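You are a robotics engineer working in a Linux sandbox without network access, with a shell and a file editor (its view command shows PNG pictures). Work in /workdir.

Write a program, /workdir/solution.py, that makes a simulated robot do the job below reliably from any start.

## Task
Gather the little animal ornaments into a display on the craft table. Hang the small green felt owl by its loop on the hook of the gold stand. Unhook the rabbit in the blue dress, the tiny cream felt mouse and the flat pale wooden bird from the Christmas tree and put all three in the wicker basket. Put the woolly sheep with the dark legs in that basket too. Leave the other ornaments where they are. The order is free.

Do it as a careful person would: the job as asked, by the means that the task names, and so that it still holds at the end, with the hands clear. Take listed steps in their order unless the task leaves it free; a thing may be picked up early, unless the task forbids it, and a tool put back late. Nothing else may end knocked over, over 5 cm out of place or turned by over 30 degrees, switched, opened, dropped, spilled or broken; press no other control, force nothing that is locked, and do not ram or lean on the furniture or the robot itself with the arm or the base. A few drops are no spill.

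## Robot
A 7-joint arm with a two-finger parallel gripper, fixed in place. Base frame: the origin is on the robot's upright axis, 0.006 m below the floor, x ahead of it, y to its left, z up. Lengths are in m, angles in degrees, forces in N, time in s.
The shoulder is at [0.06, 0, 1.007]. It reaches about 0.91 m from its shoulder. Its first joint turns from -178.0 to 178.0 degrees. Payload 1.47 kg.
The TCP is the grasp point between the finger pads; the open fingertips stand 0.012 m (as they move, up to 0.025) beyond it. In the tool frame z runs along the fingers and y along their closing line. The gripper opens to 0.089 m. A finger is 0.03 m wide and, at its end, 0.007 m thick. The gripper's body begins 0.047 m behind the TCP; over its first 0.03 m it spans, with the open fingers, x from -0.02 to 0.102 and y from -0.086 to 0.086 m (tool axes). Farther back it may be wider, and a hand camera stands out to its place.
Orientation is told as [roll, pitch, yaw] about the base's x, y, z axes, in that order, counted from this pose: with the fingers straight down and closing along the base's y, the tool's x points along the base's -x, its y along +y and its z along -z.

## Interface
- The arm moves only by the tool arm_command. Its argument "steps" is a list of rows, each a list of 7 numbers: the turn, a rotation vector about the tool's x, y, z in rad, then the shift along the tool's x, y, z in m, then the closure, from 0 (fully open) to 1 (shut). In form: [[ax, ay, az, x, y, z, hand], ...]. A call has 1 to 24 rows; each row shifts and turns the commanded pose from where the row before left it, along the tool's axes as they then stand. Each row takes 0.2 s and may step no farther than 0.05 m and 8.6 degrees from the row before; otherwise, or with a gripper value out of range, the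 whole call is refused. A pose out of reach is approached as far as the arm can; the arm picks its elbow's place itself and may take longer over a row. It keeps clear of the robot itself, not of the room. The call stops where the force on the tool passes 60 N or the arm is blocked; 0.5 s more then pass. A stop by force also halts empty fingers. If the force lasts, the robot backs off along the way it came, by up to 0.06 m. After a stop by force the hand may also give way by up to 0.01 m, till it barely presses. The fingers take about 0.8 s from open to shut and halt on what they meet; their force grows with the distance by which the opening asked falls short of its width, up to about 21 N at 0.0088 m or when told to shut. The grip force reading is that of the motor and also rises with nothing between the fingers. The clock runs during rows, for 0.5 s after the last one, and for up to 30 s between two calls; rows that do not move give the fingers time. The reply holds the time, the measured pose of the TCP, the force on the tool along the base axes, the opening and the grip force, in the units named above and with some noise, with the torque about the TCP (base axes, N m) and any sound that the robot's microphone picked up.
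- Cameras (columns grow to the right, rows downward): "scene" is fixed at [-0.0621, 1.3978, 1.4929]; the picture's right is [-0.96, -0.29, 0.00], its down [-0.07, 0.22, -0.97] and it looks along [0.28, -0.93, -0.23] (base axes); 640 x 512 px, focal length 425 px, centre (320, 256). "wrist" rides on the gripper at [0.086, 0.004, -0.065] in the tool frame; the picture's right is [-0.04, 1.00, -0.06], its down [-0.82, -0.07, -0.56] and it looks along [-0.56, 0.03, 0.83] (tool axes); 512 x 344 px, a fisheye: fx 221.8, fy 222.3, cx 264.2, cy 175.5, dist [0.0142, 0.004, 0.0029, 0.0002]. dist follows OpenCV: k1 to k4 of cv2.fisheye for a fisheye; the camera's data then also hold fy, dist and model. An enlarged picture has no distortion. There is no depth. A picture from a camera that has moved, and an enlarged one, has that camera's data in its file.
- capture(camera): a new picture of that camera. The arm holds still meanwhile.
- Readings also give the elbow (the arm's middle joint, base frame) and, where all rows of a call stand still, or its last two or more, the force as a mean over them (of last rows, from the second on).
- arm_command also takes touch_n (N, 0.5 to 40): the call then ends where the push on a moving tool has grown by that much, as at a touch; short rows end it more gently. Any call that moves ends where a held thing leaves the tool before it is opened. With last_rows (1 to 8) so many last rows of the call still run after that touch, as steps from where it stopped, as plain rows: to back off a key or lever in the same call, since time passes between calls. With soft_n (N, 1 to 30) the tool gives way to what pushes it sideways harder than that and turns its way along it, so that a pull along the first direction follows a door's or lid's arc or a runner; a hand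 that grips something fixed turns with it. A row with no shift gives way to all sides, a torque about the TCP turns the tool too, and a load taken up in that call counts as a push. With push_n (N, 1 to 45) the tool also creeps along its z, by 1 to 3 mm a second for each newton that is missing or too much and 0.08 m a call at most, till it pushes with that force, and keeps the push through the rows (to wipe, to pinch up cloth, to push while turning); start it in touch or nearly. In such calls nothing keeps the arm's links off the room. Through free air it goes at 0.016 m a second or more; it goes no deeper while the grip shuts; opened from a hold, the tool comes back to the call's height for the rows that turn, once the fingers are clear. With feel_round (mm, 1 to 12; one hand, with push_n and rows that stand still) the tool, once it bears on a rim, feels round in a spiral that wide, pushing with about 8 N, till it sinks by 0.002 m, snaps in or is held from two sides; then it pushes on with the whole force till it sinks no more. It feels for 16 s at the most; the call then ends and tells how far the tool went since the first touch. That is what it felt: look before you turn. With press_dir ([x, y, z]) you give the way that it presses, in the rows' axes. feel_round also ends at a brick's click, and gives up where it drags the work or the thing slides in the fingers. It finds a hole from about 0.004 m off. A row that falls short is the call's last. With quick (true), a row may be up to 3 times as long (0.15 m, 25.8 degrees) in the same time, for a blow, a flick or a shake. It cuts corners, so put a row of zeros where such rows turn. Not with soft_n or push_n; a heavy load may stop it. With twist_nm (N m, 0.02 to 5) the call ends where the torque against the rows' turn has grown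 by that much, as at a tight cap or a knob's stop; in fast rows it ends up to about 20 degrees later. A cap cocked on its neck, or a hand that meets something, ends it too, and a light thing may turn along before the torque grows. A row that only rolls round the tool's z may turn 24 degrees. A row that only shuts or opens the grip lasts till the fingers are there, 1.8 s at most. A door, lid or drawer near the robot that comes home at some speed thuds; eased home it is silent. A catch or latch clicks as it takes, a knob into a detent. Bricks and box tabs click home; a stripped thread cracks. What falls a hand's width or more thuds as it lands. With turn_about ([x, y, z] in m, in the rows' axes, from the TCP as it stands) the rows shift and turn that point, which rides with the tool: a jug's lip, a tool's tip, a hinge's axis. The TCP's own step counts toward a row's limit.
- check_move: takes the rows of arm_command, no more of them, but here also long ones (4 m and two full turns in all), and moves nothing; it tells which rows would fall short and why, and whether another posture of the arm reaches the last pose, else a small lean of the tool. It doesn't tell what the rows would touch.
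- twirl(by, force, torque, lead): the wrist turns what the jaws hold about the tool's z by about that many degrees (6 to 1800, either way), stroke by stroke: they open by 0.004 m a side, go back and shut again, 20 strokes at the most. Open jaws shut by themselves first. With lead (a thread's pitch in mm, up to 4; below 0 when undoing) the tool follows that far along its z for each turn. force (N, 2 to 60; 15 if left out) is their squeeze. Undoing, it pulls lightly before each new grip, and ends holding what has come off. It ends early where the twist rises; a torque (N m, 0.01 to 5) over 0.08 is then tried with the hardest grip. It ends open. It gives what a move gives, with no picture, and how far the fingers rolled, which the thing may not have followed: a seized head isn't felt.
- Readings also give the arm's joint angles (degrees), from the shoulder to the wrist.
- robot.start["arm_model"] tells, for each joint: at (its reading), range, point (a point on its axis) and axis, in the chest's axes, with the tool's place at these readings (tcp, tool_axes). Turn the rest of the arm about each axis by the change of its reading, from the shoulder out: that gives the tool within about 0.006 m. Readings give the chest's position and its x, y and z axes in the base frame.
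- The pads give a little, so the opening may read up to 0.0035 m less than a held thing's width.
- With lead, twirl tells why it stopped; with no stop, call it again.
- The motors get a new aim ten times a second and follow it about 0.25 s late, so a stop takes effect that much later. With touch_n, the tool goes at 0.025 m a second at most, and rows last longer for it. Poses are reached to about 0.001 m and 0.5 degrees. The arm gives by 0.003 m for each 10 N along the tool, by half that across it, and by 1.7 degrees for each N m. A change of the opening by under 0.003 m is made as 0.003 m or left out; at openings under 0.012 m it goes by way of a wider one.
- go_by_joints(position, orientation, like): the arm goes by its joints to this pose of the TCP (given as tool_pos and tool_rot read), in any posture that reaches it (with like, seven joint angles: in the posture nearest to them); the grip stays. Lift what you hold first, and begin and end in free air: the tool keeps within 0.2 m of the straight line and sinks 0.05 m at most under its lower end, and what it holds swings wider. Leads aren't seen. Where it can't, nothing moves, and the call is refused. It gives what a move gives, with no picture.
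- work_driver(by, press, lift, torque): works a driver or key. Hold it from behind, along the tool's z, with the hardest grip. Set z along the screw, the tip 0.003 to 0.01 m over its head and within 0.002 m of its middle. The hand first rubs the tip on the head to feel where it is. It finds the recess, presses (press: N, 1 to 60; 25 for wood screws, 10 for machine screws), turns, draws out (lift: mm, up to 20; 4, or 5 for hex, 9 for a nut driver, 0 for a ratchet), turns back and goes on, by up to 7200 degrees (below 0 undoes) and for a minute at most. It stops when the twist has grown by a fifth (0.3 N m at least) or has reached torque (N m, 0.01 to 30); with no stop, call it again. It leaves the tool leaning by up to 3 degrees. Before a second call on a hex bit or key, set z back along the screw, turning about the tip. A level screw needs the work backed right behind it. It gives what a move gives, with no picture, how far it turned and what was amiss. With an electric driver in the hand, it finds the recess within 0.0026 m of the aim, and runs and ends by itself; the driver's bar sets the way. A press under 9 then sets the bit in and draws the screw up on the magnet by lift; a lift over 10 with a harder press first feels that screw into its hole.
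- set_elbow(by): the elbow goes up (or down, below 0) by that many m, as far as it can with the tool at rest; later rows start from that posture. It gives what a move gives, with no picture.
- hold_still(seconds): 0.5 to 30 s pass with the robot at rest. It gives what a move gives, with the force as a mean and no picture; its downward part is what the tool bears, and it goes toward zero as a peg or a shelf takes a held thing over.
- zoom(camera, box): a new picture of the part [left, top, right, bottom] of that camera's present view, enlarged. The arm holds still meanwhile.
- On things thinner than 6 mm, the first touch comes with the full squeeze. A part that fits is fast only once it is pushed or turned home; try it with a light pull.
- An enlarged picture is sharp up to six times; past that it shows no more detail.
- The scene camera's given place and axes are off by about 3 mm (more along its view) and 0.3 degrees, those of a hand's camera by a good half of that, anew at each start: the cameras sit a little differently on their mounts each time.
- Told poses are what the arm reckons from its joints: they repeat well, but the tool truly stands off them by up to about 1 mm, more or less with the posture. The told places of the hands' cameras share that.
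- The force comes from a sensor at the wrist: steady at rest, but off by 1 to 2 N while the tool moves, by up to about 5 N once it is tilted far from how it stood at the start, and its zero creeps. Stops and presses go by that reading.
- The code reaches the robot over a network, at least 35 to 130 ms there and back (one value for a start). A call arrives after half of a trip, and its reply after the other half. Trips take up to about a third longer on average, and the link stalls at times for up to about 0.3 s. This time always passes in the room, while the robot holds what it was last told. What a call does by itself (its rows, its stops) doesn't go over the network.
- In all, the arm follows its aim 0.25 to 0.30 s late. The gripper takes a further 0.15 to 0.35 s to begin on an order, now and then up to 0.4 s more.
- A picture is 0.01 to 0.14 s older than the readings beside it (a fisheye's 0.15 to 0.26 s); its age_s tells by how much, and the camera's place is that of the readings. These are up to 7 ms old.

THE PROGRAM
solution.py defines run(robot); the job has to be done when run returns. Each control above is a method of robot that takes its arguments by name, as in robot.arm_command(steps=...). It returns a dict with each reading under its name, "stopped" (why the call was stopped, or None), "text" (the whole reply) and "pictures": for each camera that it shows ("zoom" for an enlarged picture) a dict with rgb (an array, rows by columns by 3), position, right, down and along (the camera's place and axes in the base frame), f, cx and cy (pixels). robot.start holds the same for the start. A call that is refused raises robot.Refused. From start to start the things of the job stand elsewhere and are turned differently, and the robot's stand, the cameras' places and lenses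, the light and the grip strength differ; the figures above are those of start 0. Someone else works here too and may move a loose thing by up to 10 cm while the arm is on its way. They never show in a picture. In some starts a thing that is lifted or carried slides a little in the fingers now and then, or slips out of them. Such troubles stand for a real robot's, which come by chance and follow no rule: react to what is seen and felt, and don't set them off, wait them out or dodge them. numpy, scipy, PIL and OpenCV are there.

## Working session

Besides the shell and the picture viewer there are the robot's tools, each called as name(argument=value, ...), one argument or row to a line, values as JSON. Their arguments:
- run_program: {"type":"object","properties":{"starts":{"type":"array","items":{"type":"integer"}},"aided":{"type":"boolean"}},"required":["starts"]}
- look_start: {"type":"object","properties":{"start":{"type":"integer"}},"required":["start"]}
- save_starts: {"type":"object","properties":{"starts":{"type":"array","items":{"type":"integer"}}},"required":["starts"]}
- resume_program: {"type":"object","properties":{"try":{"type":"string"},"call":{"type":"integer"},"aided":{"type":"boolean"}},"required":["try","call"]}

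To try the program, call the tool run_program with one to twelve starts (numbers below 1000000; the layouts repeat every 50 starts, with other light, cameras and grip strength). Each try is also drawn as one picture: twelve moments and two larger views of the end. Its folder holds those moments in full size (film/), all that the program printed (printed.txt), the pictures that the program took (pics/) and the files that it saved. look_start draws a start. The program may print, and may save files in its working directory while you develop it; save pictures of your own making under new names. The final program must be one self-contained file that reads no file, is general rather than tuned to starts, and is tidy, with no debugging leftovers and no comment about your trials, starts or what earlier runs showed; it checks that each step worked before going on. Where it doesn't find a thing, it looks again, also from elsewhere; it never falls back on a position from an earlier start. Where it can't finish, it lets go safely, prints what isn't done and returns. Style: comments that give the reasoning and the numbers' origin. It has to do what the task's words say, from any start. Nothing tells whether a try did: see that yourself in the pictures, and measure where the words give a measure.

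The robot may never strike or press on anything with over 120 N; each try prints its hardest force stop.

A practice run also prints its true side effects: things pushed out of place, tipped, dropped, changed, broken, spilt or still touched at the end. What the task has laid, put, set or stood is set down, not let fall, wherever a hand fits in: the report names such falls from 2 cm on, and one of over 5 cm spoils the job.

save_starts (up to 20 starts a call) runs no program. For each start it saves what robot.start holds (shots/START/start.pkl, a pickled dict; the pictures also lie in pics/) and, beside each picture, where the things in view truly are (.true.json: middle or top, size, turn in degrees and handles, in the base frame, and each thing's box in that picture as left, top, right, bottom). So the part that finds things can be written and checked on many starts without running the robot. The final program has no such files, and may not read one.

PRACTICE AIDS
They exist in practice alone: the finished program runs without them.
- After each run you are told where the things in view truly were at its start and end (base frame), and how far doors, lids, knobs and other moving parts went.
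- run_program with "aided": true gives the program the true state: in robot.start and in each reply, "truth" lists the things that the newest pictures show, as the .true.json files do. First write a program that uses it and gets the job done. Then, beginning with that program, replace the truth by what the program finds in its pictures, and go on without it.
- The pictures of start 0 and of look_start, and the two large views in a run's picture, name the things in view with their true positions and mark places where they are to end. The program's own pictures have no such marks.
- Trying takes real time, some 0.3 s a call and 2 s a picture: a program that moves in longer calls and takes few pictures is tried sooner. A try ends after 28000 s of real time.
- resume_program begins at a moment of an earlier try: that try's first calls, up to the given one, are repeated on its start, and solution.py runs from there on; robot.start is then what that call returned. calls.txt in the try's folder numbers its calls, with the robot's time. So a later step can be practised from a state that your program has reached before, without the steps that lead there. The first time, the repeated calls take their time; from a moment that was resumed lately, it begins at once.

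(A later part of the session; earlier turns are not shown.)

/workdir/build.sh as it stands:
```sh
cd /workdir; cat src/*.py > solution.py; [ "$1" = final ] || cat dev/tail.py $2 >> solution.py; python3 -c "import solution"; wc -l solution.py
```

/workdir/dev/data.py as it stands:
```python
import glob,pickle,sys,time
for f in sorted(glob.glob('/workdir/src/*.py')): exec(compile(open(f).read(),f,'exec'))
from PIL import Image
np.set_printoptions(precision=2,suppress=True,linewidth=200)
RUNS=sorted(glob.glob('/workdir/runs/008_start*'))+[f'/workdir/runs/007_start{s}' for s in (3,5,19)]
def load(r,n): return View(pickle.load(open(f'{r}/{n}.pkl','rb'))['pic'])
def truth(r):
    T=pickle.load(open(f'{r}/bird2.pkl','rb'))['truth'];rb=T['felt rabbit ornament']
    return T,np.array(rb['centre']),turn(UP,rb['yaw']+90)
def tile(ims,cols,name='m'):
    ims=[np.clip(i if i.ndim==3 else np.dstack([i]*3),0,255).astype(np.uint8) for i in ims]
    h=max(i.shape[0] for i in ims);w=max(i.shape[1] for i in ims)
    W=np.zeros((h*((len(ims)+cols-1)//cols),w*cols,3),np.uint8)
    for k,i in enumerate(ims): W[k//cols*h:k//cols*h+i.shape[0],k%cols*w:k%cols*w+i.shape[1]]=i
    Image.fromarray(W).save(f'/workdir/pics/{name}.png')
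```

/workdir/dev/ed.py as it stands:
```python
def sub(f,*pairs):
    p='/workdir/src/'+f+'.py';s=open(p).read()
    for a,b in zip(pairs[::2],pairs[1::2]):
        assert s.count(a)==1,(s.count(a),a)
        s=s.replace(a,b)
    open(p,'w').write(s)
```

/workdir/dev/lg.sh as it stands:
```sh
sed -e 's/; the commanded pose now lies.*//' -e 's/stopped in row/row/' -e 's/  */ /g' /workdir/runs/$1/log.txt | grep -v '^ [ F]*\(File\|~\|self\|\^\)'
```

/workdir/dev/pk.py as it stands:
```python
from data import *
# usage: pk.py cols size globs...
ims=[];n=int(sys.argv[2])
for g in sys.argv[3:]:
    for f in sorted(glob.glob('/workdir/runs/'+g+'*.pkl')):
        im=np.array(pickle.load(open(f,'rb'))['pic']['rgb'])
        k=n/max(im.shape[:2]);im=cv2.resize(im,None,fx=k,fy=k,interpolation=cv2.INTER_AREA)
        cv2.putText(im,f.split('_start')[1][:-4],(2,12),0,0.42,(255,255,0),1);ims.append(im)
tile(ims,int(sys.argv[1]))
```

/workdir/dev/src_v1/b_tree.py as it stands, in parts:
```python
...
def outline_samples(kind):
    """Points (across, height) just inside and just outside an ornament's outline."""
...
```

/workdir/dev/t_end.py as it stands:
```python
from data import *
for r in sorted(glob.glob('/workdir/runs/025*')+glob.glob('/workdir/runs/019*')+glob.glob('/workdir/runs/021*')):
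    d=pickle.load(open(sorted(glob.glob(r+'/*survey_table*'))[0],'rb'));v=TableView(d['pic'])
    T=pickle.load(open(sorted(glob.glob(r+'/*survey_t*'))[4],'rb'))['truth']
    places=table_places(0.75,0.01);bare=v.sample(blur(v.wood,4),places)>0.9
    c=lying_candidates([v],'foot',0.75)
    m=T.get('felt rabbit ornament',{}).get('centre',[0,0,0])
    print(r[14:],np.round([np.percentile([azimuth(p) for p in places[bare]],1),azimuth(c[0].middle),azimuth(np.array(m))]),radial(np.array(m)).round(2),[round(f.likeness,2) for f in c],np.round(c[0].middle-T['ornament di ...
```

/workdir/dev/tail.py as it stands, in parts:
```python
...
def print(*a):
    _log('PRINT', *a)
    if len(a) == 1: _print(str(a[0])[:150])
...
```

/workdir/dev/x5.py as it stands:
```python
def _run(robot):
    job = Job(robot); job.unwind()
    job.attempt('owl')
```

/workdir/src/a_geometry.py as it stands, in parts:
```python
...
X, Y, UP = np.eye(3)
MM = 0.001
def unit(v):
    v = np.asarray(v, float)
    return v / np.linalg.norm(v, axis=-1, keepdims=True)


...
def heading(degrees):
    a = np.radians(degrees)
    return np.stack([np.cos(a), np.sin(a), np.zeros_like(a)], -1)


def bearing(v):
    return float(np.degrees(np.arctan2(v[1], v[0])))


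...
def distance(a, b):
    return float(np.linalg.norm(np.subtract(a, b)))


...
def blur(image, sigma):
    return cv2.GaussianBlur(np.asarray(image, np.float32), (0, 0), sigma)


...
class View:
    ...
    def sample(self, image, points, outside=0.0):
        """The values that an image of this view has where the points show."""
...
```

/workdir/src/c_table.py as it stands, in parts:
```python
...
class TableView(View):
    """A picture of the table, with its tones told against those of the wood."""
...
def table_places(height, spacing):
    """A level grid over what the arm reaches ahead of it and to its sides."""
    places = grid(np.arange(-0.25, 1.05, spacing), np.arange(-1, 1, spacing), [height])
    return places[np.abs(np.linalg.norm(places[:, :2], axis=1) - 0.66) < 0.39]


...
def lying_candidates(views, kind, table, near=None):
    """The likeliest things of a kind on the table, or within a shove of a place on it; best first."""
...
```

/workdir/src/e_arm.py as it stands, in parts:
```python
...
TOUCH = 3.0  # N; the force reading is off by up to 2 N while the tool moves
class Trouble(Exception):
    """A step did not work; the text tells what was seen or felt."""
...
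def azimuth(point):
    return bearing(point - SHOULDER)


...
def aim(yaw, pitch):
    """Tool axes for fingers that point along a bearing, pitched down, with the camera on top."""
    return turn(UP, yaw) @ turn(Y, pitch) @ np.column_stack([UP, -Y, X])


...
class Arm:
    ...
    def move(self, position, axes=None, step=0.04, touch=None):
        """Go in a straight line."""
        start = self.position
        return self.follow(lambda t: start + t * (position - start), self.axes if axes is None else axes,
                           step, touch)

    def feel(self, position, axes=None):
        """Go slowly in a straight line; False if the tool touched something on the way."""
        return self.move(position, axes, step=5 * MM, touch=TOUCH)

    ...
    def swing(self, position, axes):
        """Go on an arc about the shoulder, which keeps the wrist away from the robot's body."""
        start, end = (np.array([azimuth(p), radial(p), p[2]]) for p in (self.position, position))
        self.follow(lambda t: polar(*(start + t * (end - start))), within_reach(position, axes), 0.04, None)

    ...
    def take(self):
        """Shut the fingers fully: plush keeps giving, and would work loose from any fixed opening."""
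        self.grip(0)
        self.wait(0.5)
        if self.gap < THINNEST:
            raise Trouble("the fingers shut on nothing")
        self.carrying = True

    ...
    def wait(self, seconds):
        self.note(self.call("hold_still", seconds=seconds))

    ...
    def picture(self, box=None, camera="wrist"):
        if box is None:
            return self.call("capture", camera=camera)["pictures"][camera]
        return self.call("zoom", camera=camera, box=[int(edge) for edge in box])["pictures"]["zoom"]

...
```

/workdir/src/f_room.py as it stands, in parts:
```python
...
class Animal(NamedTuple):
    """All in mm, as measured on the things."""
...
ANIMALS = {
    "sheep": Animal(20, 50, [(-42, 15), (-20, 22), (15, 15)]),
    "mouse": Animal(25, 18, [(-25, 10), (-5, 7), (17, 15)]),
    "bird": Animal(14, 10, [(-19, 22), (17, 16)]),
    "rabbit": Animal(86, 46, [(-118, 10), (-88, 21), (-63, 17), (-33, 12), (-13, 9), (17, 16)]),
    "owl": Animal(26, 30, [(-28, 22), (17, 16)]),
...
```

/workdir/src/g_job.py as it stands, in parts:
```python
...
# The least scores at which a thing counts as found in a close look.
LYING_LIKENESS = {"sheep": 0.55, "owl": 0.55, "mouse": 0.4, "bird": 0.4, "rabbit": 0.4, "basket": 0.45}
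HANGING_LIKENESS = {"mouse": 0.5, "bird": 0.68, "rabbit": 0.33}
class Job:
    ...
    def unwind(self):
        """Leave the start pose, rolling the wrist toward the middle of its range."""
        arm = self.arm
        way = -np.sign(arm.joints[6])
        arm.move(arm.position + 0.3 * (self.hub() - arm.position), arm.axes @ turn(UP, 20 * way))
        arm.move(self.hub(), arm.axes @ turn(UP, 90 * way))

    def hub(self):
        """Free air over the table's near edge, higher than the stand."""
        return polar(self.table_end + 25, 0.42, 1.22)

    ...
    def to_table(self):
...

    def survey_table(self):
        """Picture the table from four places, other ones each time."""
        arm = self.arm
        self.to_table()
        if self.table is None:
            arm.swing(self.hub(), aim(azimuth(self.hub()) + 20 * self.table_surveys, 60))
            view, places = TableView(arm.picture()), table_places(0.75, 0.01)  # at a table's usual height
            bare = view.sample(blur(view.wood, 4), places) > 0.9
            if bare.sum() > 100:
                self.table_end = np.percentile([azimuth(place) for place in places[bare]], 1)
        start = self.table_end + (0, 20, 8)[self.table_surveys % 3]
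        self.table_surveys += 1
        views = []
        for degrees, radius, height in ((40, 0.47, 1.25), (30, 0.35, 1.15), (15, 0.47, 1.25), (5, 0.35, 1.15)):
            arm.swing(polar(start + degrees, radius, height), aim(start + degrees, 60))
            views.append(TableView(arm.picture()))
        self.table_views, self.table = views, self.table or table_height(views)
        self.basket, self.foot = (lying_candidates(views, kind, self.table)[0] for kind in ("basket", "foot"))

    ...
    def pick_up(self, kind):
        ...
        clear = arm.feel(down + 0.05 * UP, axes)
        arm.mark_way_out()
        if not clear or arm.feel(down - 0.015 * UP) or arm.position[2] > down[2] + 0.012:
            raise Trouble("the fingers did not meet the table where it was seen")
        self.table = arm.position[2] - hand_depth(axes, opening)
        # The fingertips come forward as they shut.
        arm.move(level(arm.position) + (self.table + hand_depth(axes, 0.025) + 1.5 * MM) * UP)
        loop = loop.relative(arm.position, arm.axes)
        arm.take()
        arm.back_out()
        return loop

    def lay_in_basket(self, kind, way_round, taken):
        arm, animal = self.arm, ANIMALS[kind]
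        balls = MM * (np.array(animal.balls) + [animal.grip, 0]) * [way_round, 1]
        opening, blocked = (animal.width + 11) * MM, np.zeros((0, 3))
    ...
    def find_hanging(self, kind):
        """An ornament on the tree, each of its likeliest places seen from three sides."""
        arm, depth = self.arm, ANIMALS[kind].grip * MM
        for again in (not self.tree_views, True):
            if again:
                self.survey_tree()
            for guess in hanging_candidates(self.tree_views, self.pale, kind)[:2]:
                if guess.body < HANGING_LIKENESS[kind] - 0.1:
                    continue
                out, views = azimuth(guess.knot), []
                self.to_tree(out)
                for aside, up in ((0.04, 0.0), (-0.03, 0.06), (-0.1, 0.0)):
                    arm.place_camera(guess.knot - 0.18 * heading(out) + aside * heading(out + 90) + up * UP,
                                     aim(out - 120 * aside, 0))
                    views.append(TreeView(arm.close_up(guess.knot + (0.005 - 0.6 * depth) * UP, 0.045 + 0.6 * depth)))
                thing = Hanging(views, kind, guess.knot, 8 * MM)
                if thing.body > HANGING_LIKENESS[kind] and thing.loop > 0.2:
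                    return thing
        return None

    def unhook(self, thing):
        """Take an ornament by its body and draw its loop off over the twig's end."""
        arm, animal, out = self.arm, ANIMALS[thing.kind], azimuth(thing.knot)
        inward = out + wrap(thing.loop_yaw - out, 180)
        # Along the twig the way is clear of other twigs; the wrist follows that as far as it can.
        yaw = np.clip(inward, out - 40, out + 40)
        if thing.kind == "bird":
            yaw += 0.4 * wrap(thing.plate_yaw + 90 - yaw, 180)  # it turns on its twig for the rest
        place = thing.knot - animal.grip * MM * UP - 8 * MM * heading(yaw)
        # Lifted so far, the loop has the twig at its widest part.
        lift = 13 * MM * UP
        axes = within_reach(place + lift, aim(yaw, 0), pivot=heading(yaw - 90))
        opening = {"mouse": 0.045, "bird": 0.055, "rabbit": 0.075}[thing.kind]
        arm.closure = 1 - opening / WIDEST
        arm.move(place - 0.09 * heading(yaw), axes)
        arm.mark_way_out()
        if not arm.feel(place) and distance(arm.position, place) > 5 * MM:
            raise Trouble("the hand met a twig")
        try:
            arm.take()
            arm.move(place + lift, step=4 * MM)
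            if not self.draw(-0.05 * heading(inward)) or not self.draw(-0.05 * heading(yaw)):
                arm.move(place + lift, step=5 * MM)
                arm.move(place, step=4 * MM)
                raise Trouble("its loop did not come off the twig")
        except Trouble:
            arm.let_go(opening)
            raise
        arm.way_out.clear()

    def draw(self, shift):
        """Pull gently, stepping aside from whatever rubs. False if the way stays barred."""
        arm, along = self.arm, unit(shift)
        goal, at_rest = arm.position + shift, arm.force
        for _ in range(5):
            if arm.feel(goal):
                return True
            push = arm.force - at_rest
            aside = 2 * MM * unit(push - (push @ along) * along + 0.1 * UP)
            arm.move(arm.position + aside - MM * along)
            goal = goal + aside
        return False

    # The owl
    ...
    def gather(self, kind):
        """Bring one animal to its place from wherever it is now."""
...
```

View /workdir/pics/m.png

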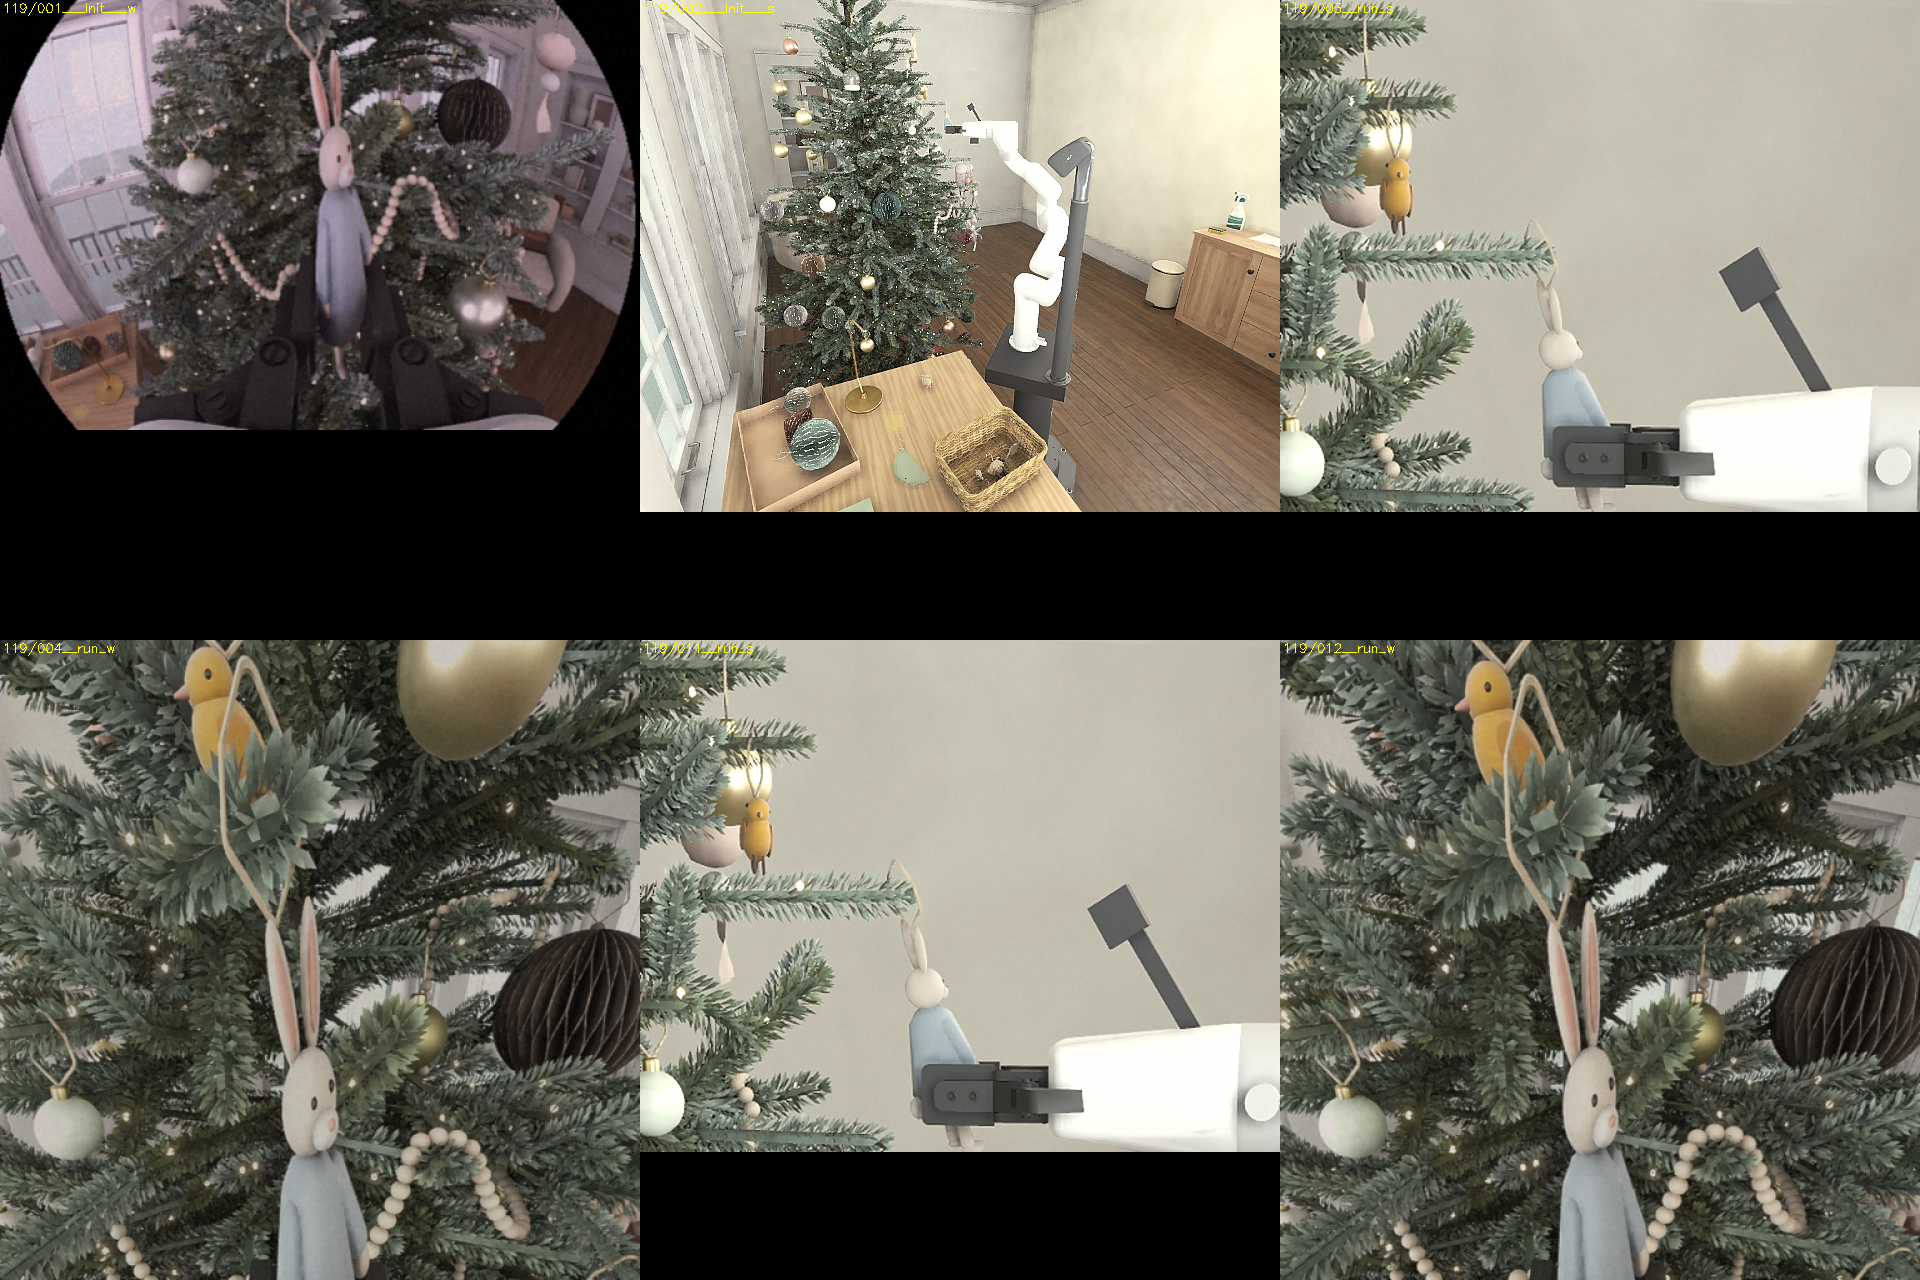

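```bash
cd /workdir; sh dev/lg.sh 025_start118 | sed -n '/^138 /,/^215 /p' | grep -v 'FIT Lying [bf]' | cut -c1-150 | head -60; cd dev; python3 pk.py 4 480 '025_start118/1[45]*look_at_basket' '025_start118/1[67]*pick_up' '025_start118/16*look_at_animal' '025_start117/16[0-9]*survey_table' 
```

```text
138 draw:1172 t254 [ 0.46 -0.323 1.559] [ 68 -49 -53 65 -17 51 -27] [-0.1 0. -0.6] 0.0211 24.6
139 face_tree:910 t256 [ 0.302 -0.195 1.51 ] [-14 -57 -9 118 -39 32 27] [ 0.1 0.1 -0.7] 0.0204 22.3
140 pass_gate:905 t259 [0.363 0.191 1.501] [ 41 -46 -4 110 -12 36 8] [ 0.1 0. -0.6] 0.0204 21.8
141 to_table:919 t262 [0.287 0.351 1.22 ] [ 50 -4 6 79 1 105 -1] [ 0.1 0.4 -0.4] 0.0204 22.4
142 straighten:743 t263 [0.287 0.351 1.22 ] [ 50 -4 6 79 1 105 -1] [-0.1 0.3 -0.3] 0.0199 21.7
143 look_at_basket:982 t265 [0.163 0.43 1.02 ] [ 62 -14 1 130 37 61 -30] [-0.1 0.2 -0.5] 0.0199 21.2
145 lay_in_basket:1065 t268 [0.225 0.455 0.941] [ 63 3 3 119 14 57 -90] [-0.1 0.2 -0.4] 0.0199 21.5
146 lay_in_basket:1067 t271 [0.226 0.455 0.891] [ 62 7 3 123 15 50 -91] [ 0.3 0. -0.6] 0.0199 21.4
147 lay_in_basket:1069 t275 [0.225 0.455 0.81 ] [ 65 16 2 126 19 38 -96] [ 0. 0.3 -0.3] 0.0199 21.2 row 19: TOUCH
148 lay_in_basket:1079 t277 [0.225 0.455 0.809] [ 65 16 2 126 19 38 -96] [ 0.4 0.1 -0.2] 0.0389 12.0
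149 lay_in_basket:1079 t278 [0.225 0.455 0.809] [ 65 16 2 126 19 38 -96] [ 0.1 0.4 -0.7] 0.0439 0.1
150 lay_in_basket:1079 t280 [0.225 0.455 0.809] [ 65 16 2 126 19 38 -96] [-0.2 0.1 -0.4] 0.0571 0.1
151 lay_in_basket:1080 t282 [0.225 0.455 0.892] [ 64 7 2 123 15 50 -91] [-0.4 0.2 -0.5] 0.0571 0.1
152 lay_in_basket:1080 t284 [0.225 0.454 0.94 ] [ 63 3 2 119 14 57 -90] [-0.1 0.1 -0.4] 0.0571 0.0
153 look_at_basket:982 t287 [0.166 0.431 1.019] [ 59 -14 2 129 38 62 -32] [ 0.2 0.2 -0.5] 0.0888 0.1
PRINT taken rabbit 109 463 343
155 look_at_stand:999 t290 [0.446 0.288 1.112] [ 39 -30 -2 144 20 17 -25] [-0.2 0.4 -0.7] 0.0888 0.1
157 look_at_stand:999 t292 [0.387 0.357 1.161] [ 21 -33 25 136 8 25 7] [ 0. 0.5 -0.5] 0.0888 0.1
159 look_at_stand:999 t294 [0.327 0.427 1.113] [ 8 -35 50 135 0 26 36] [-0.1 0.1 -0.5] 0.0888 0.2
 FIT Stand score=0.8 foot=[0.58 0.452 0.757] yaw=121.65 out=[-0.525 0.851 0. ] tip=[0.54 0.516 1.063] bend=[0.546 0.507 1.055]
PRINT scene [-0.004 -0.004 0.003] 0.9107759594917297
 FIT Lying owl/4 likeness=0.67 middle=[0.387 0.35 0.772] yaw=307.74 origin=[0.402 0.33 0.772]
 FIT Lying owl/4 likeness=0.65 middle=[0.327 0.243 0.768] yaw=42.55 origin=[0.346 0.26 0.768]
162 look_at_animal:966 t298 [0.287 0.352 0.904] [ 29 -17 30 150 11 28 4] [-0.3 0.2 -0.6] 0.0888 0.0
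164 look_at_animal:966 t300 [0.367 0.277 0.905] [ 26 -17 17 151 13 28 -15] [-0.4 0.2 -0.4] 0.0888 0.0
 FIT Lying owl/2 likeness=0.54 middle=[0.388 0.346 0.767] yaw=307.4 origin=[0.404 0.326 0.767]
 FIT Lying owl/2 likeness=0.16 middle=[0.473 0.417 0.781] yaw=415.51 origin=[0.488 0.438 0.781]
166 look_at_animal:966 t301 [0.228 0.254 0.904] [ 38 -47 25 169 21 39 2] [0.2 0.3 0.2] 0.0888 0.1
168 look_at_animal:966 t303 [0.301 0.173 0.904] [ 28 -47 8 171 14 39 -17] [-0.1 0.6 -0.7] 0.0888 0.0
 FIT Lying owl/2 likeness=0.65 middle=[0.387 0.346 0.771] yaw=309.55 origin=[0.404 0.326 0.771]
 FIT Lying owl/2 likeness=0.25 middle=[0.409 0.263 0.777] yaw=302.64 origin=[0.423 0.242 0.777]
 FIT Loop lying_loop knot=[0.405 0.327 0.764] seen=[0.442 0.516]
 FIT Loop lying_loop knot=[0.381 0.363 0.777] seen=[0.125 0.167]
170 pick_up:1042 t307 [0.388 0.347 0.898] [ 4 8 44 122 -7 53 103] [-0.2 0.1 -0.4] 0.0581 0.1
172 pick_up:1047 t311 [0.387 0.346 0.827] [ 5 17 42 126 -17 42 110] [-0.2 0.2 -0.5] 0.0581 0.1
173 pick_up:1049 t313 [0.386 0.347 0.796] [ 8 21 39 126 -22 38 113] [0.1 0.1 1.3] 0.0583 0.4 row 8: TOUCH
PRINT The owl: the fingers did not meet the table where it was seen.
174 to_table:914 t314 [0.387 0.346 0.827] [ 6 17 42 126 -17 42 110] [-0.1 0.4 -0.2] 0.0581 0.1
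175 to_table:914 t317 [0.389 0.348 0.898] [ 3 9 45 121 -8 53 103] [-0.1 0.3 -0.3] 0.0581 0.0
176 to_table:919 t320 [0.289 0.352 1.22 ] [ 11 -5 42 79 4 105 -3] [ 0.1 0.3 -0.4] 0.0581 0.0
177 straighten:743 t322 [0.289 0.352 1.22 ] [ 52 -4 4 78 0 105 0] [-0.2 0.4 -0.1] 0.0581 0.0
178 to_table:919 t323 [0.289 0.352 1.22 ] [ 52 -4 4 78 0 105 0] [-0.2 0.3 0. ] 0.0581 0.0
179 straighten:743 t324 [0.289 0.352 1.22 ] [ 52 -4 4 78 0 105 0] [-0.1 0.2 0. ] 0.0581 0.1
180 survey_table:944 t326 [0.044 0.469 1.249] [ 69 -20 17 101 9 69 -6] [ 0.1 0.3 -1.1] 0.0581 0.2
182 survey_table:944 t328 [0.108 0.348 1.15 ] [ 68 -48 9 137 11 61 -9] [-0.2 0.4 -0.7] 0.0581 0.0
184 survey_table:944 t329 [0.244 0.434 1.248] [ 57 -19 7 101 4 68 -3] [-0.1 0.3 -0.5] 0.0581 0.1
186 survey_table:944 t332 [0.25 0.293 1.152] [ 54 -48 2 136 2 61 -2] [-0.3 0.2 -0.2] 0.0581 0.0
188 look_at_stand:999 t338 [0.44 0.288 1.111] [ 49 -31 -12 145 3 16 -12] [ 0.1 0.5 -0.5] 0.0581 0.2
190 look_at_stand:999 t340 [0.38 0.357 1.162] [ 33 -32 15 137 -5 25 17] [ 0.1 0.2 -0.6] 0.0581 0.1
192 look_at_stand:999 t341 [0.32 0.427 1.11 ] [ 18 -30 42 135 -16 26 48] [-0.2 0.4 -0.2] 0.0581 0.0
 FIT Stand score=0.82 foot=[0.58 0.451 0.755] yaw=122.26 out=[-0.534 0.846 0. ] tip=[0.539 0.516 1.061] bend=[0.545 0.507 1.053]
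PRINT scene [-0.004 -0.005 0.006] 0.9186326861381531
 FIT Lying owl/4 likeness=0.64 middle=[0.39 0.35 0.765] yaw=310.92 origin=[0.407 0.331 0.765]
 FIT Lying owl/4 likeness=0.47 middle=[0.324 0.634 0.769] yaw=109.98 origin=[0.315 0.657 0.769]
195 look_at_animal:966 t345 [0.29 0.353 0.905] [ 40 -15 18 150 3 28 9] [-0.3 0.1 -0.5] 0.0888 0.0
197 look_at_animal:966 t347 [0.37 0.276 0.905] [ 36 -16 5 151 6 28 -10] [-0.3 0.6 -0.5] 0.0888 0.0
 FIT Lying owl/2 likeness=0.56 middle=[0.388 0.346 0.768] yaw=308.48 origin=[0.404 0.326 0.768]
 FIT Lying owl/2 likeness=0.17 middle=[0.486 0.389 0.761] yaw=9.56 origin=[0.511 0.393 0.761]
 FIT Loop lying_loop knot=[0.404 0.325 0.766] seen=[0.006 0.571]
 FIT Loop lying_loop knot=[0.367 0.359 0.761] seen=[0.158 0.094]
```

View /workdir/pics/m.png

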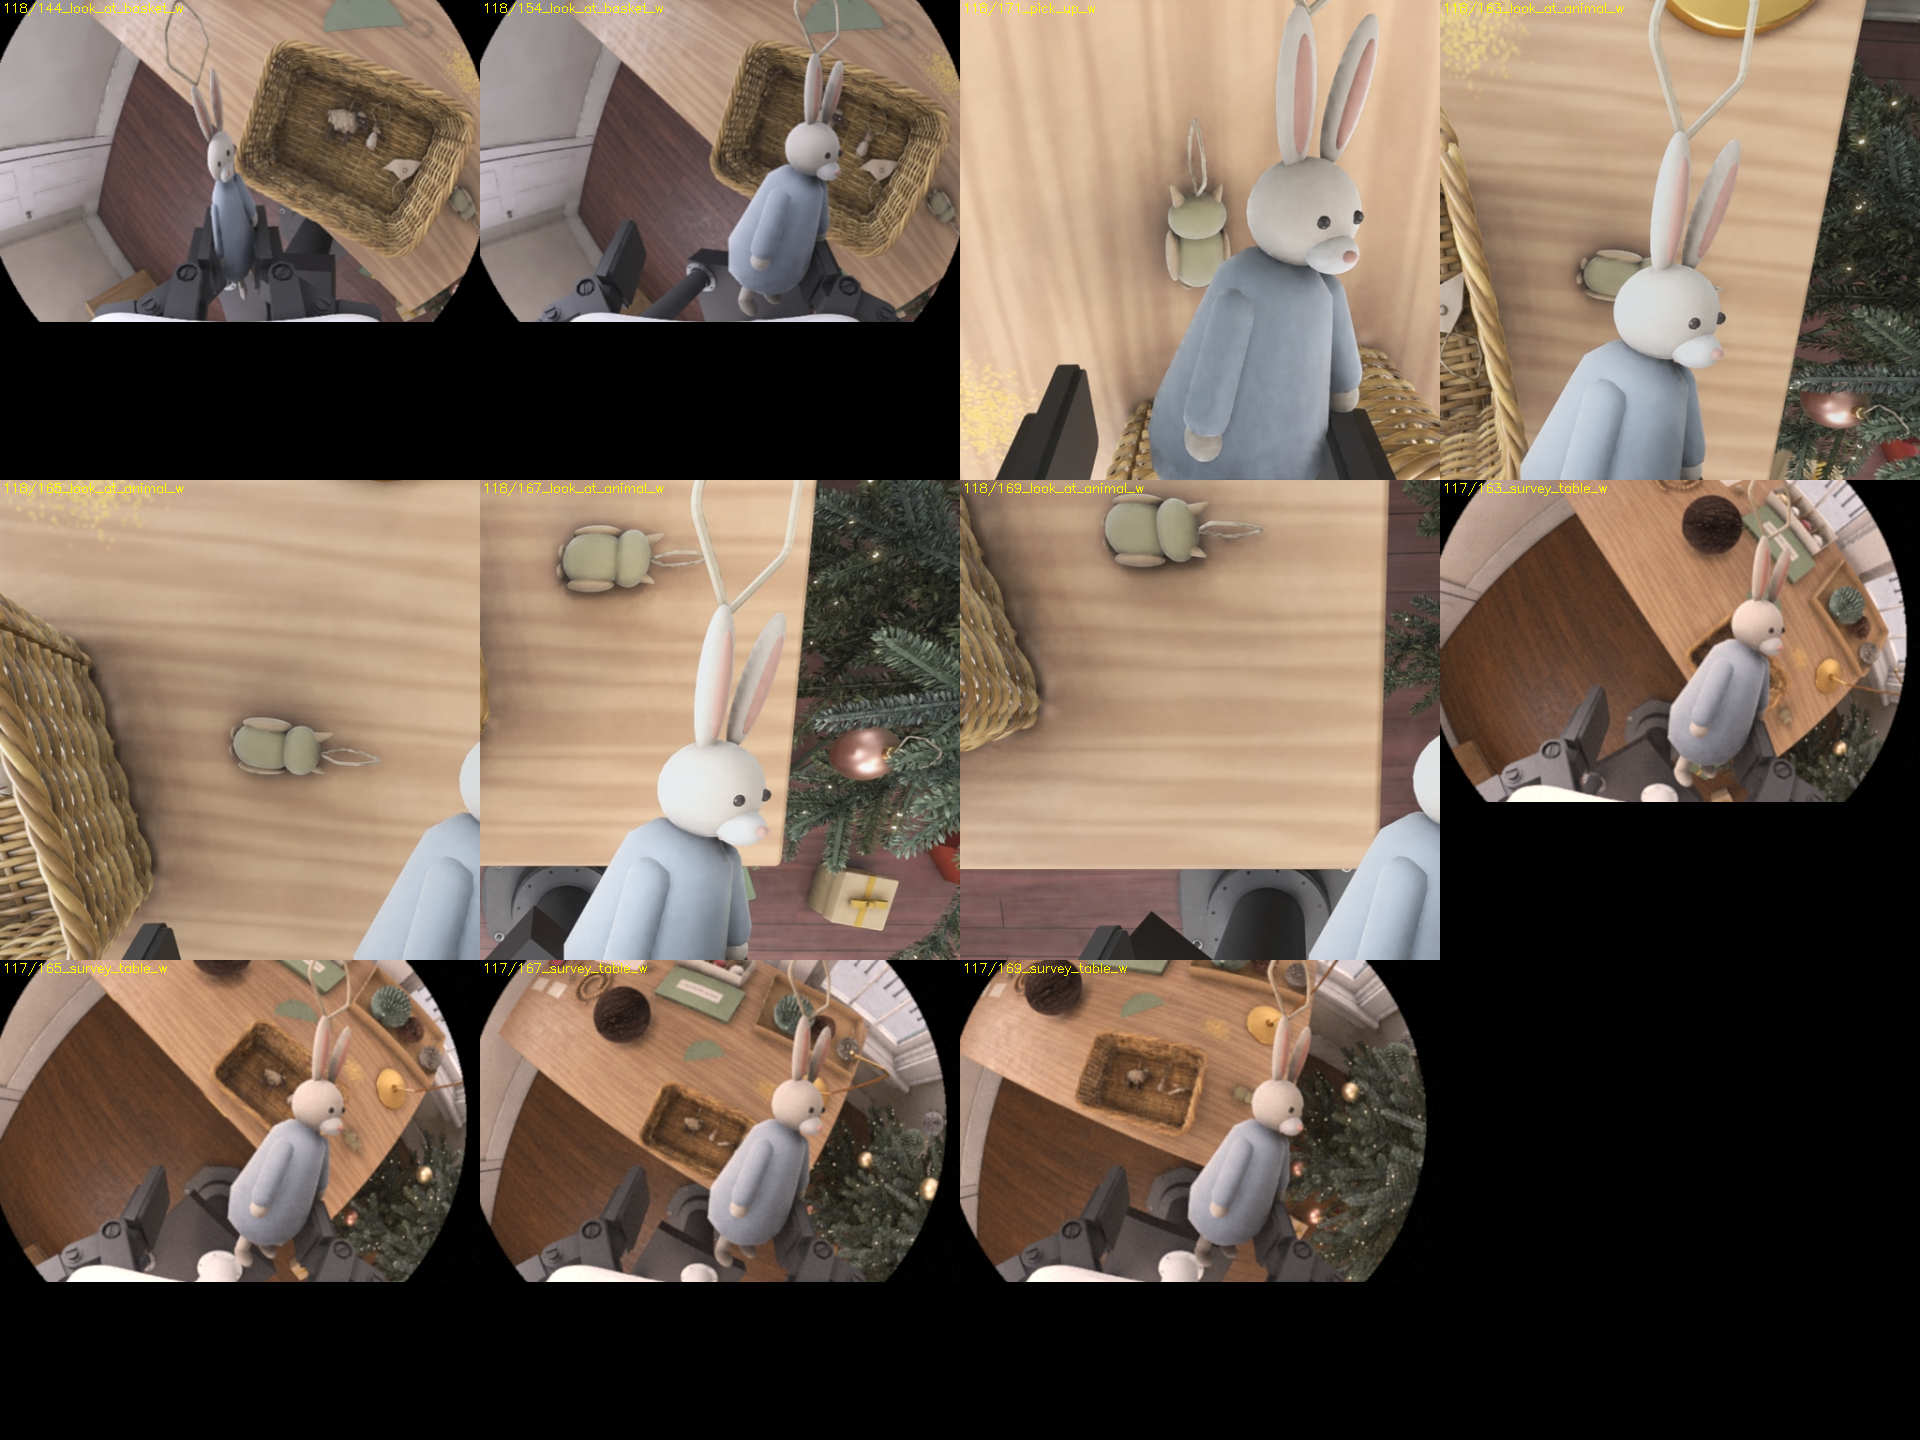

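```bash
cd /workdir/dev; sed -i "s/,np.round(c\[0\].middle-T.*$/)/" t_end.py; python3 t_end.py
```

```text
019_start2 [ 29.  45. -28.] 0.6 [0.74, 0.74, 0.45, 0.37, 0.35]
019_start53 [ -7.   1. -70.] 0.6 [0.74, 0.39, 0.23, 0.22, 0.12]
019_start60 [52. 57.  0.] 0.6 [0.68, 0.4, 0.37, 0.33, 0.28]
019_start64 [ -7.  -2. -69.] 0.57 [0.77, 0.34, 0.3, 0.3, 0.28]
021_start55 [-10.  -2. -73.] 0.59 [0.74, 0.44, 0.44, 0.32, 0.23]
021_start58 [  0.   5. -60.] 0.57 [0.81, 0.81, 0.4, 0.34, 0.25]
021_start62 [ 34.  41. -20.] 0.61 [0.78, 0.78, 0.39, 0.34, 0.22]
021_start65 [ 27.  40. -27.] 0.64 [0.8, 0.8, 0.41, 0.27, 0.23]
025_start100 [ 50.  55. -13.] 0.54 [0.67, 0.66, 0.44, 0.43, 0.31]
025_start101 [ 33.  44. -21.] 0.62 [0.82, 0.82, 0.49, 0.45, 0.34]
025_start104 [ -8.  -1. -70.] 0.59 [0.77, 0.41, 0.39, 0.29, 0.28]
025_start106 [ 38.  46. -17.] 0.61 [0.74, 0.45, 0.44, 0.36, 0.36]
025_start107 [-32.  44. -28.] 0.59 [0.79, 0.79, 0.4, 0.34, 0.29]
025_start109 [ 37.  44. -27.] 0.53 [0.81, 0.81, 0.34, 0.26, 0.14]
025_start111 [ 35.  46. -29.] 0.55 [0.75, 0.75, 0.48, 0.31, 0.3]
025_start113 [ -5.   4. -67.] 0.59 [0.77, 0.77, 0.45, 0.41, 0.33]
025_start116 [-45.  46. -18.] 0.61 [0.82, 0.82, 0.82, 0.43, 0.37]
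025_start117 [-10.  -0. -70.] 0.59 [0.77, 0.42, 0.36, 0.31, 0.3]
025_start118 [ 32.  41. -30.] 0.57 [0.85, 0.42, 0.38, 0.32, 0.32]
025_start119 [ 44.  52. -25.] 0.52 [0.78, 0.78, 0.42, 0.29, 0.21]
```

```bash
cd /workdir/dev && python3 - <<'E'
from ed import *
sub('g_job','''        if self.table is None:
            arm.swing(self.hub(), aim(azimuth(self.hub()) + 20 * self.table_surveys, 60))
            view, places = TableView(arm.picture()), table_places(0.75, 0.01)  # at a table's usual height
            bare = view.sample(blur(view.wood, 4), places) > 0.9
            if bare.sum() > 100:
                self.table_end = np.percentile([azimuth(place) for place in places[bare]], 1)
''','',
'''    def survey_table(self):''','''    def get_bearings(self):
        """Find the gold stand, which marks the table's end toward the tree."""
        self.unwind()
        for aside in (0, 30, -30):
            self.to_table()
            self.arm.swing(self.hub(), aim(azimuth(self.hub()) + aside, 60))
            # A table's usual height is near enough for a bearing.
            foot = lying_candidates([TableView(self.arm.picture())], "foot", 0.75)[0]
            if foot.likeness > LYING_LIKENESS["foot"]:
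                self.table_end = azimuth(foot.middle) - 8
                return
        raise Trouble("the table with the stand was not seen")

    def survey_table(self):''',
'"basket": 0.45}','"basket": 0.45,\n                  "foot": 0.57}',
'''        arm, animal, out = self.arm, ANIMALS[thing.kind], azimuth(thing.knot)''','''        arm, animal, out = self.arm, ANIMALS[thing.kind], azimuth(thing.knot)''',
'''"rabbit": 0.075}''','''"rabbit": 0.055}''',
'''        try:
            arm.take()
            arm.move(place + lift, step=4 * MM)
            if not self.draw(-0.05 * heading(inward)) or not self.draw(-0.05 * heading(yaw)):
                arm.move(place + lift, step=5 * MM)
                arm.move(place, step=4 * MM)
                raise''','''        arm.wait(0.5)
        at_rest = arm.force
        try:
            arm.take()
            arm.move(place + lift, step=4 * MM)
            if not self.draw(place + lift, -heading(inward), at_rest):
                arm.feel(place + lift)
                raise''',
'''    def draw(self, shift):
        """Pull gently, stepping aside from whatever rubs. False if the way stays barred."""
        arm, along = self.arm, unit(shift)
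        goal, at_rest = arm.position + shift, arm.force
        for _ in range(5):
            if arm.feel(goal):
                return True
            push = arm.force - at_rest
            aside = 2 * MM * unit(push - (push @ along) * along + 0.1 * UP)
            arm.move(arm.position + aside - MM * along)
            goal = goal + aside
        return False
''','''    def draw(self, start, along, at_rest):
        """Follow a twig outward in short steps, steering away from any rub. False if the way stays barred."""
        arm, goal = self.arm, start
        for _ in range(35):
            push = arm.force - at_rest
            aside = push - (push @ along) * along
            if np.linalg.norm(aside) > 1.2:  # N, four times the noise at rest
                goal, along = goal + 2.5 * MM * unit(aside), unit(along + 0.08 * unit(aside))
            if np.linalg.norm(push) < TOUCH:
                goal = goal + 6 * MM * along
            arm.move(goal, step=4 * MM)
            # The twigs end within 6 cm of the loops.
            if distance(goal, start) > 0.085 and distance(arm.force, at_rest) < 2:
                return True
        return False
''',
'''        arm, depth = self.arm, ANIMALS[kind].grip * MM
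''','''        arm, depth = self.arm, -outline_samples(kind)[0][:, 1].min()
''',
'''(0.005 - 0.6 * depth) * UP, 0.045 + 0.6 * depth)''','''(0.005 - 0.45 * depth) * UP, 0.045 + 0.45 * depth)''',
'''    job.unwind()
''','''    job.get_bearings()
''')
sub('f_room','"rabbit": Animal(86, 46,','"rabbit": Animal(31, 30,')
E
cat > x7.py <<'E'

def _run(robot):
    job = Job(robot); job.get_bearings()
    try: job.gather('rabbit')
    except Trouble as t: print('trouble ' + str(t))
E
cd ..; sh build.sh dev dev/x7.py
```

```text
1393 solution.py
```

run_program(
  starts=[119,117,101],
  aided=true,
)

```text
start 119: the program ran to its end; ended at 118 s after 79 calls; force stops 0; side effects: none; picture: runs/027_start119/film.png
truly, at the start (base frame, m): felt owl ornament middle [0.334, 0.381, 0.778], turned 46.0 degrees; display stand hook top [0.444, 0.563, 1.067], turned -120.0 degrees; wooden bird ornament middle [0.476, -0.156, 1.396], turned -45.0 degrees; wicker basket middle [0.019, 0.642, 0.812], turned 55.0 degrees; felt rabbit ornament middle [0.535, -0.218, 1.595], turned -45.0 degrees; felt mouse ornament middle [0.512, -0.139, 1.522], turned -45.0 degrees; felt sheep ornament middle [0.27, 0.276, 0.777], turned 49.0 degrees; large lace bow middle [0.386, -0.259, 1.131], turned -45.0 degrees; teal paper honeycomb ball middle [0.638, 0.065, 1.308], turned -45.0 degrees; large ribbon bow middle [0.41, -0.338, 1.244], turned -45.0 degrees; pink paper honeycomb drop middle [0.447, -0.33, 1.069], turned -45.0 degrees; bauble middle [0.648, 0.227, 1.048], turned -45.0 degrees
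truly, at the end (base frame, m): felt owl ornament middle [0.334, 0.381, 0.778], turned 46.0 degrees; display stand hook top [0.444, 0.563, 1.067], turned -120.0 degrees; wooden bird ornament middle [0.476, -0.156, 1.396], turned -45.0 degrees; wicker basket middle [0.02, 0.642, 0.812], turned 55.0 degrees; felt rabbit ornament middle [0.004, 0.631, 0.787], turned -33.0 degrees; felt mouse ornament middle [0.512, -0.139, 1.522], turned -45.0 degrees; felt sheep ornament middle [0.27, 0.276, 0.777], turned 49.0 degrees; green fold-out ornament cover middle [0.223, 0.715, 0.767], turned to -0.0 degrees (shut 0.0, open 355.0); small green fold-out paper ornament middle [0.242, 0.701, 0.765], turned -77.0 degrees; large brown fold-out paper ornament middle [-0.013, 0.914, 0.811], turned -124.0 degrees; brown fold-out ornament cover middle [-0.033, 0.927, 0.814], turned to 354.8 degrees (shut 0.0, open 355.0)
truly, parts that move: green fold-out ornament cover turns from 0 (shut) to 355 (open) degrees: -0 at the start, -0 to -0 on the way, -0 at the end; brown fold-out ornament cover turns from 0 (shut) to 355 (open) degrees: 354.8 at the start, 354.8 to 354.8 on the way, 354.8 at the end

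start 117: the program ran to its end; ended at 100 s after 72 calls; force stops 0; side effects: rabbit is still touched; picture: runs/027_start117/film.png
truly, at the start (base frame, m): felt owl ornament middle [0.561, 0.003, 0.778], turned 0.0 degrees; display stand hook top [0.765, 0.052, 1.067], turned -163.0 degrees; wicker basket middle [0.503, 0.251, 0.812], turned -85.0 degrees; felt rabbit ornament middle [0.266, -0.555, 1.595], turned -91.0 degrees; felt mouse ornament middle [0.307, -0.484, 1.523], turned -91.0 degrees; felt sheep ornament middle [0.44, -0.023, 0.777], turned 3.0 degrees
truly, at the end (base frame, m): felt owl ornament middle [0.561, 0.003, 0.778], turned 0.0 degrees; display stand hook top [0.765, 0.052, 1.067], turned -163.0 degrees; wicker basket middle [0.503, 0.249, 0.812], turned -85.0 degrees; felt rabbit ornament middle [0.496, 0.2, 0.87], turned 68.0 degrees; felt mouse ornament middle [0.307, -0.484, 1.523], turned -91.0 degrees; small green fold-out paper ornament middle [0.733, 0.344, 0.765], turned -103.0 degrees; green fold-out ornament cover middle [0.722, 0.365, 0.767], turned to -0.0 degrees (shut 0.0, open 355.0); ornament display stand middle [0.776, 0.016, 0.92], turned -163.0 degrees
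truly, parts that move: green fold-out ornament cover turns from 0 (shut) to 355 (open) degrees: -0 at the start, -0 to -0 on the way, -0 at the end
trouble it slipped from the fingers

start 101: the program ran to its end; ended at 120 s after 79 calls; force stops 0; side effects: none; picture: runs/027_start101/film.png
truly, at the start (base frame, m): felt owl ornament middle [0.471, 0.387, 0.77], turned 43.0 degrees; display stand hook top [0.575, 0.567, 1.058], turned -122.0 degrees; wicker basket middle [0.232, 0.564, 0.805], turned -59.0 degrees; felt rabbit ornament middle [0.643, -0.223, 1.586], turned -47.0 degrees; felt sheep ornament middle [0.4, 0.282, 0.769], turned 47.0 degrees; large lace bow middle [0.492, -0.258, 1.123], turned -47.0 degrees; large ribbon bow middle [0.512, -0.338, 1.235], turned -47.0 degrees; pink paper honeycomb drop middle [0.55, -0.332, 1.06], turned -47.0 degrees; teal paper honeycomb ball middle [0.758, 0.054, 1.299], turned -47.0 degrees
truly, at the end (base frame, m): felt owl ornament middle [0.471, 0.387, 0.77], turned 43.0 degrees; display stand hook top [0.575, 0.567, 1.058], turned -122.0 degrees; wicker basket middle [0.233, 0.567, 0.805], turned -59.0 degrees; felt rabbit ornament middle [0.238, 0.545, 0.781], turned 36.0 degrees; felt mouse ornament middle [0.623, -0.143, 1.514], turned -47.0 degrees; felt sheep ornament middle [0.4, 0.282, 0.769], turned 47.0 degrees; green fold-out ornament cover middle [0.371, 0.765, 0.758], turned to -0.0 degrees (shut 0.0, open 355.0); small green fold-out paper ornament middle [0.394, 0.759, 0.757], turned -54.0 degrees
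truly, parts that move: green fold-out ornament cover turns from 0 (shut) to 355 (open) degrees: -0 at the start, -0 to -0 on the way, -0 at the end
```

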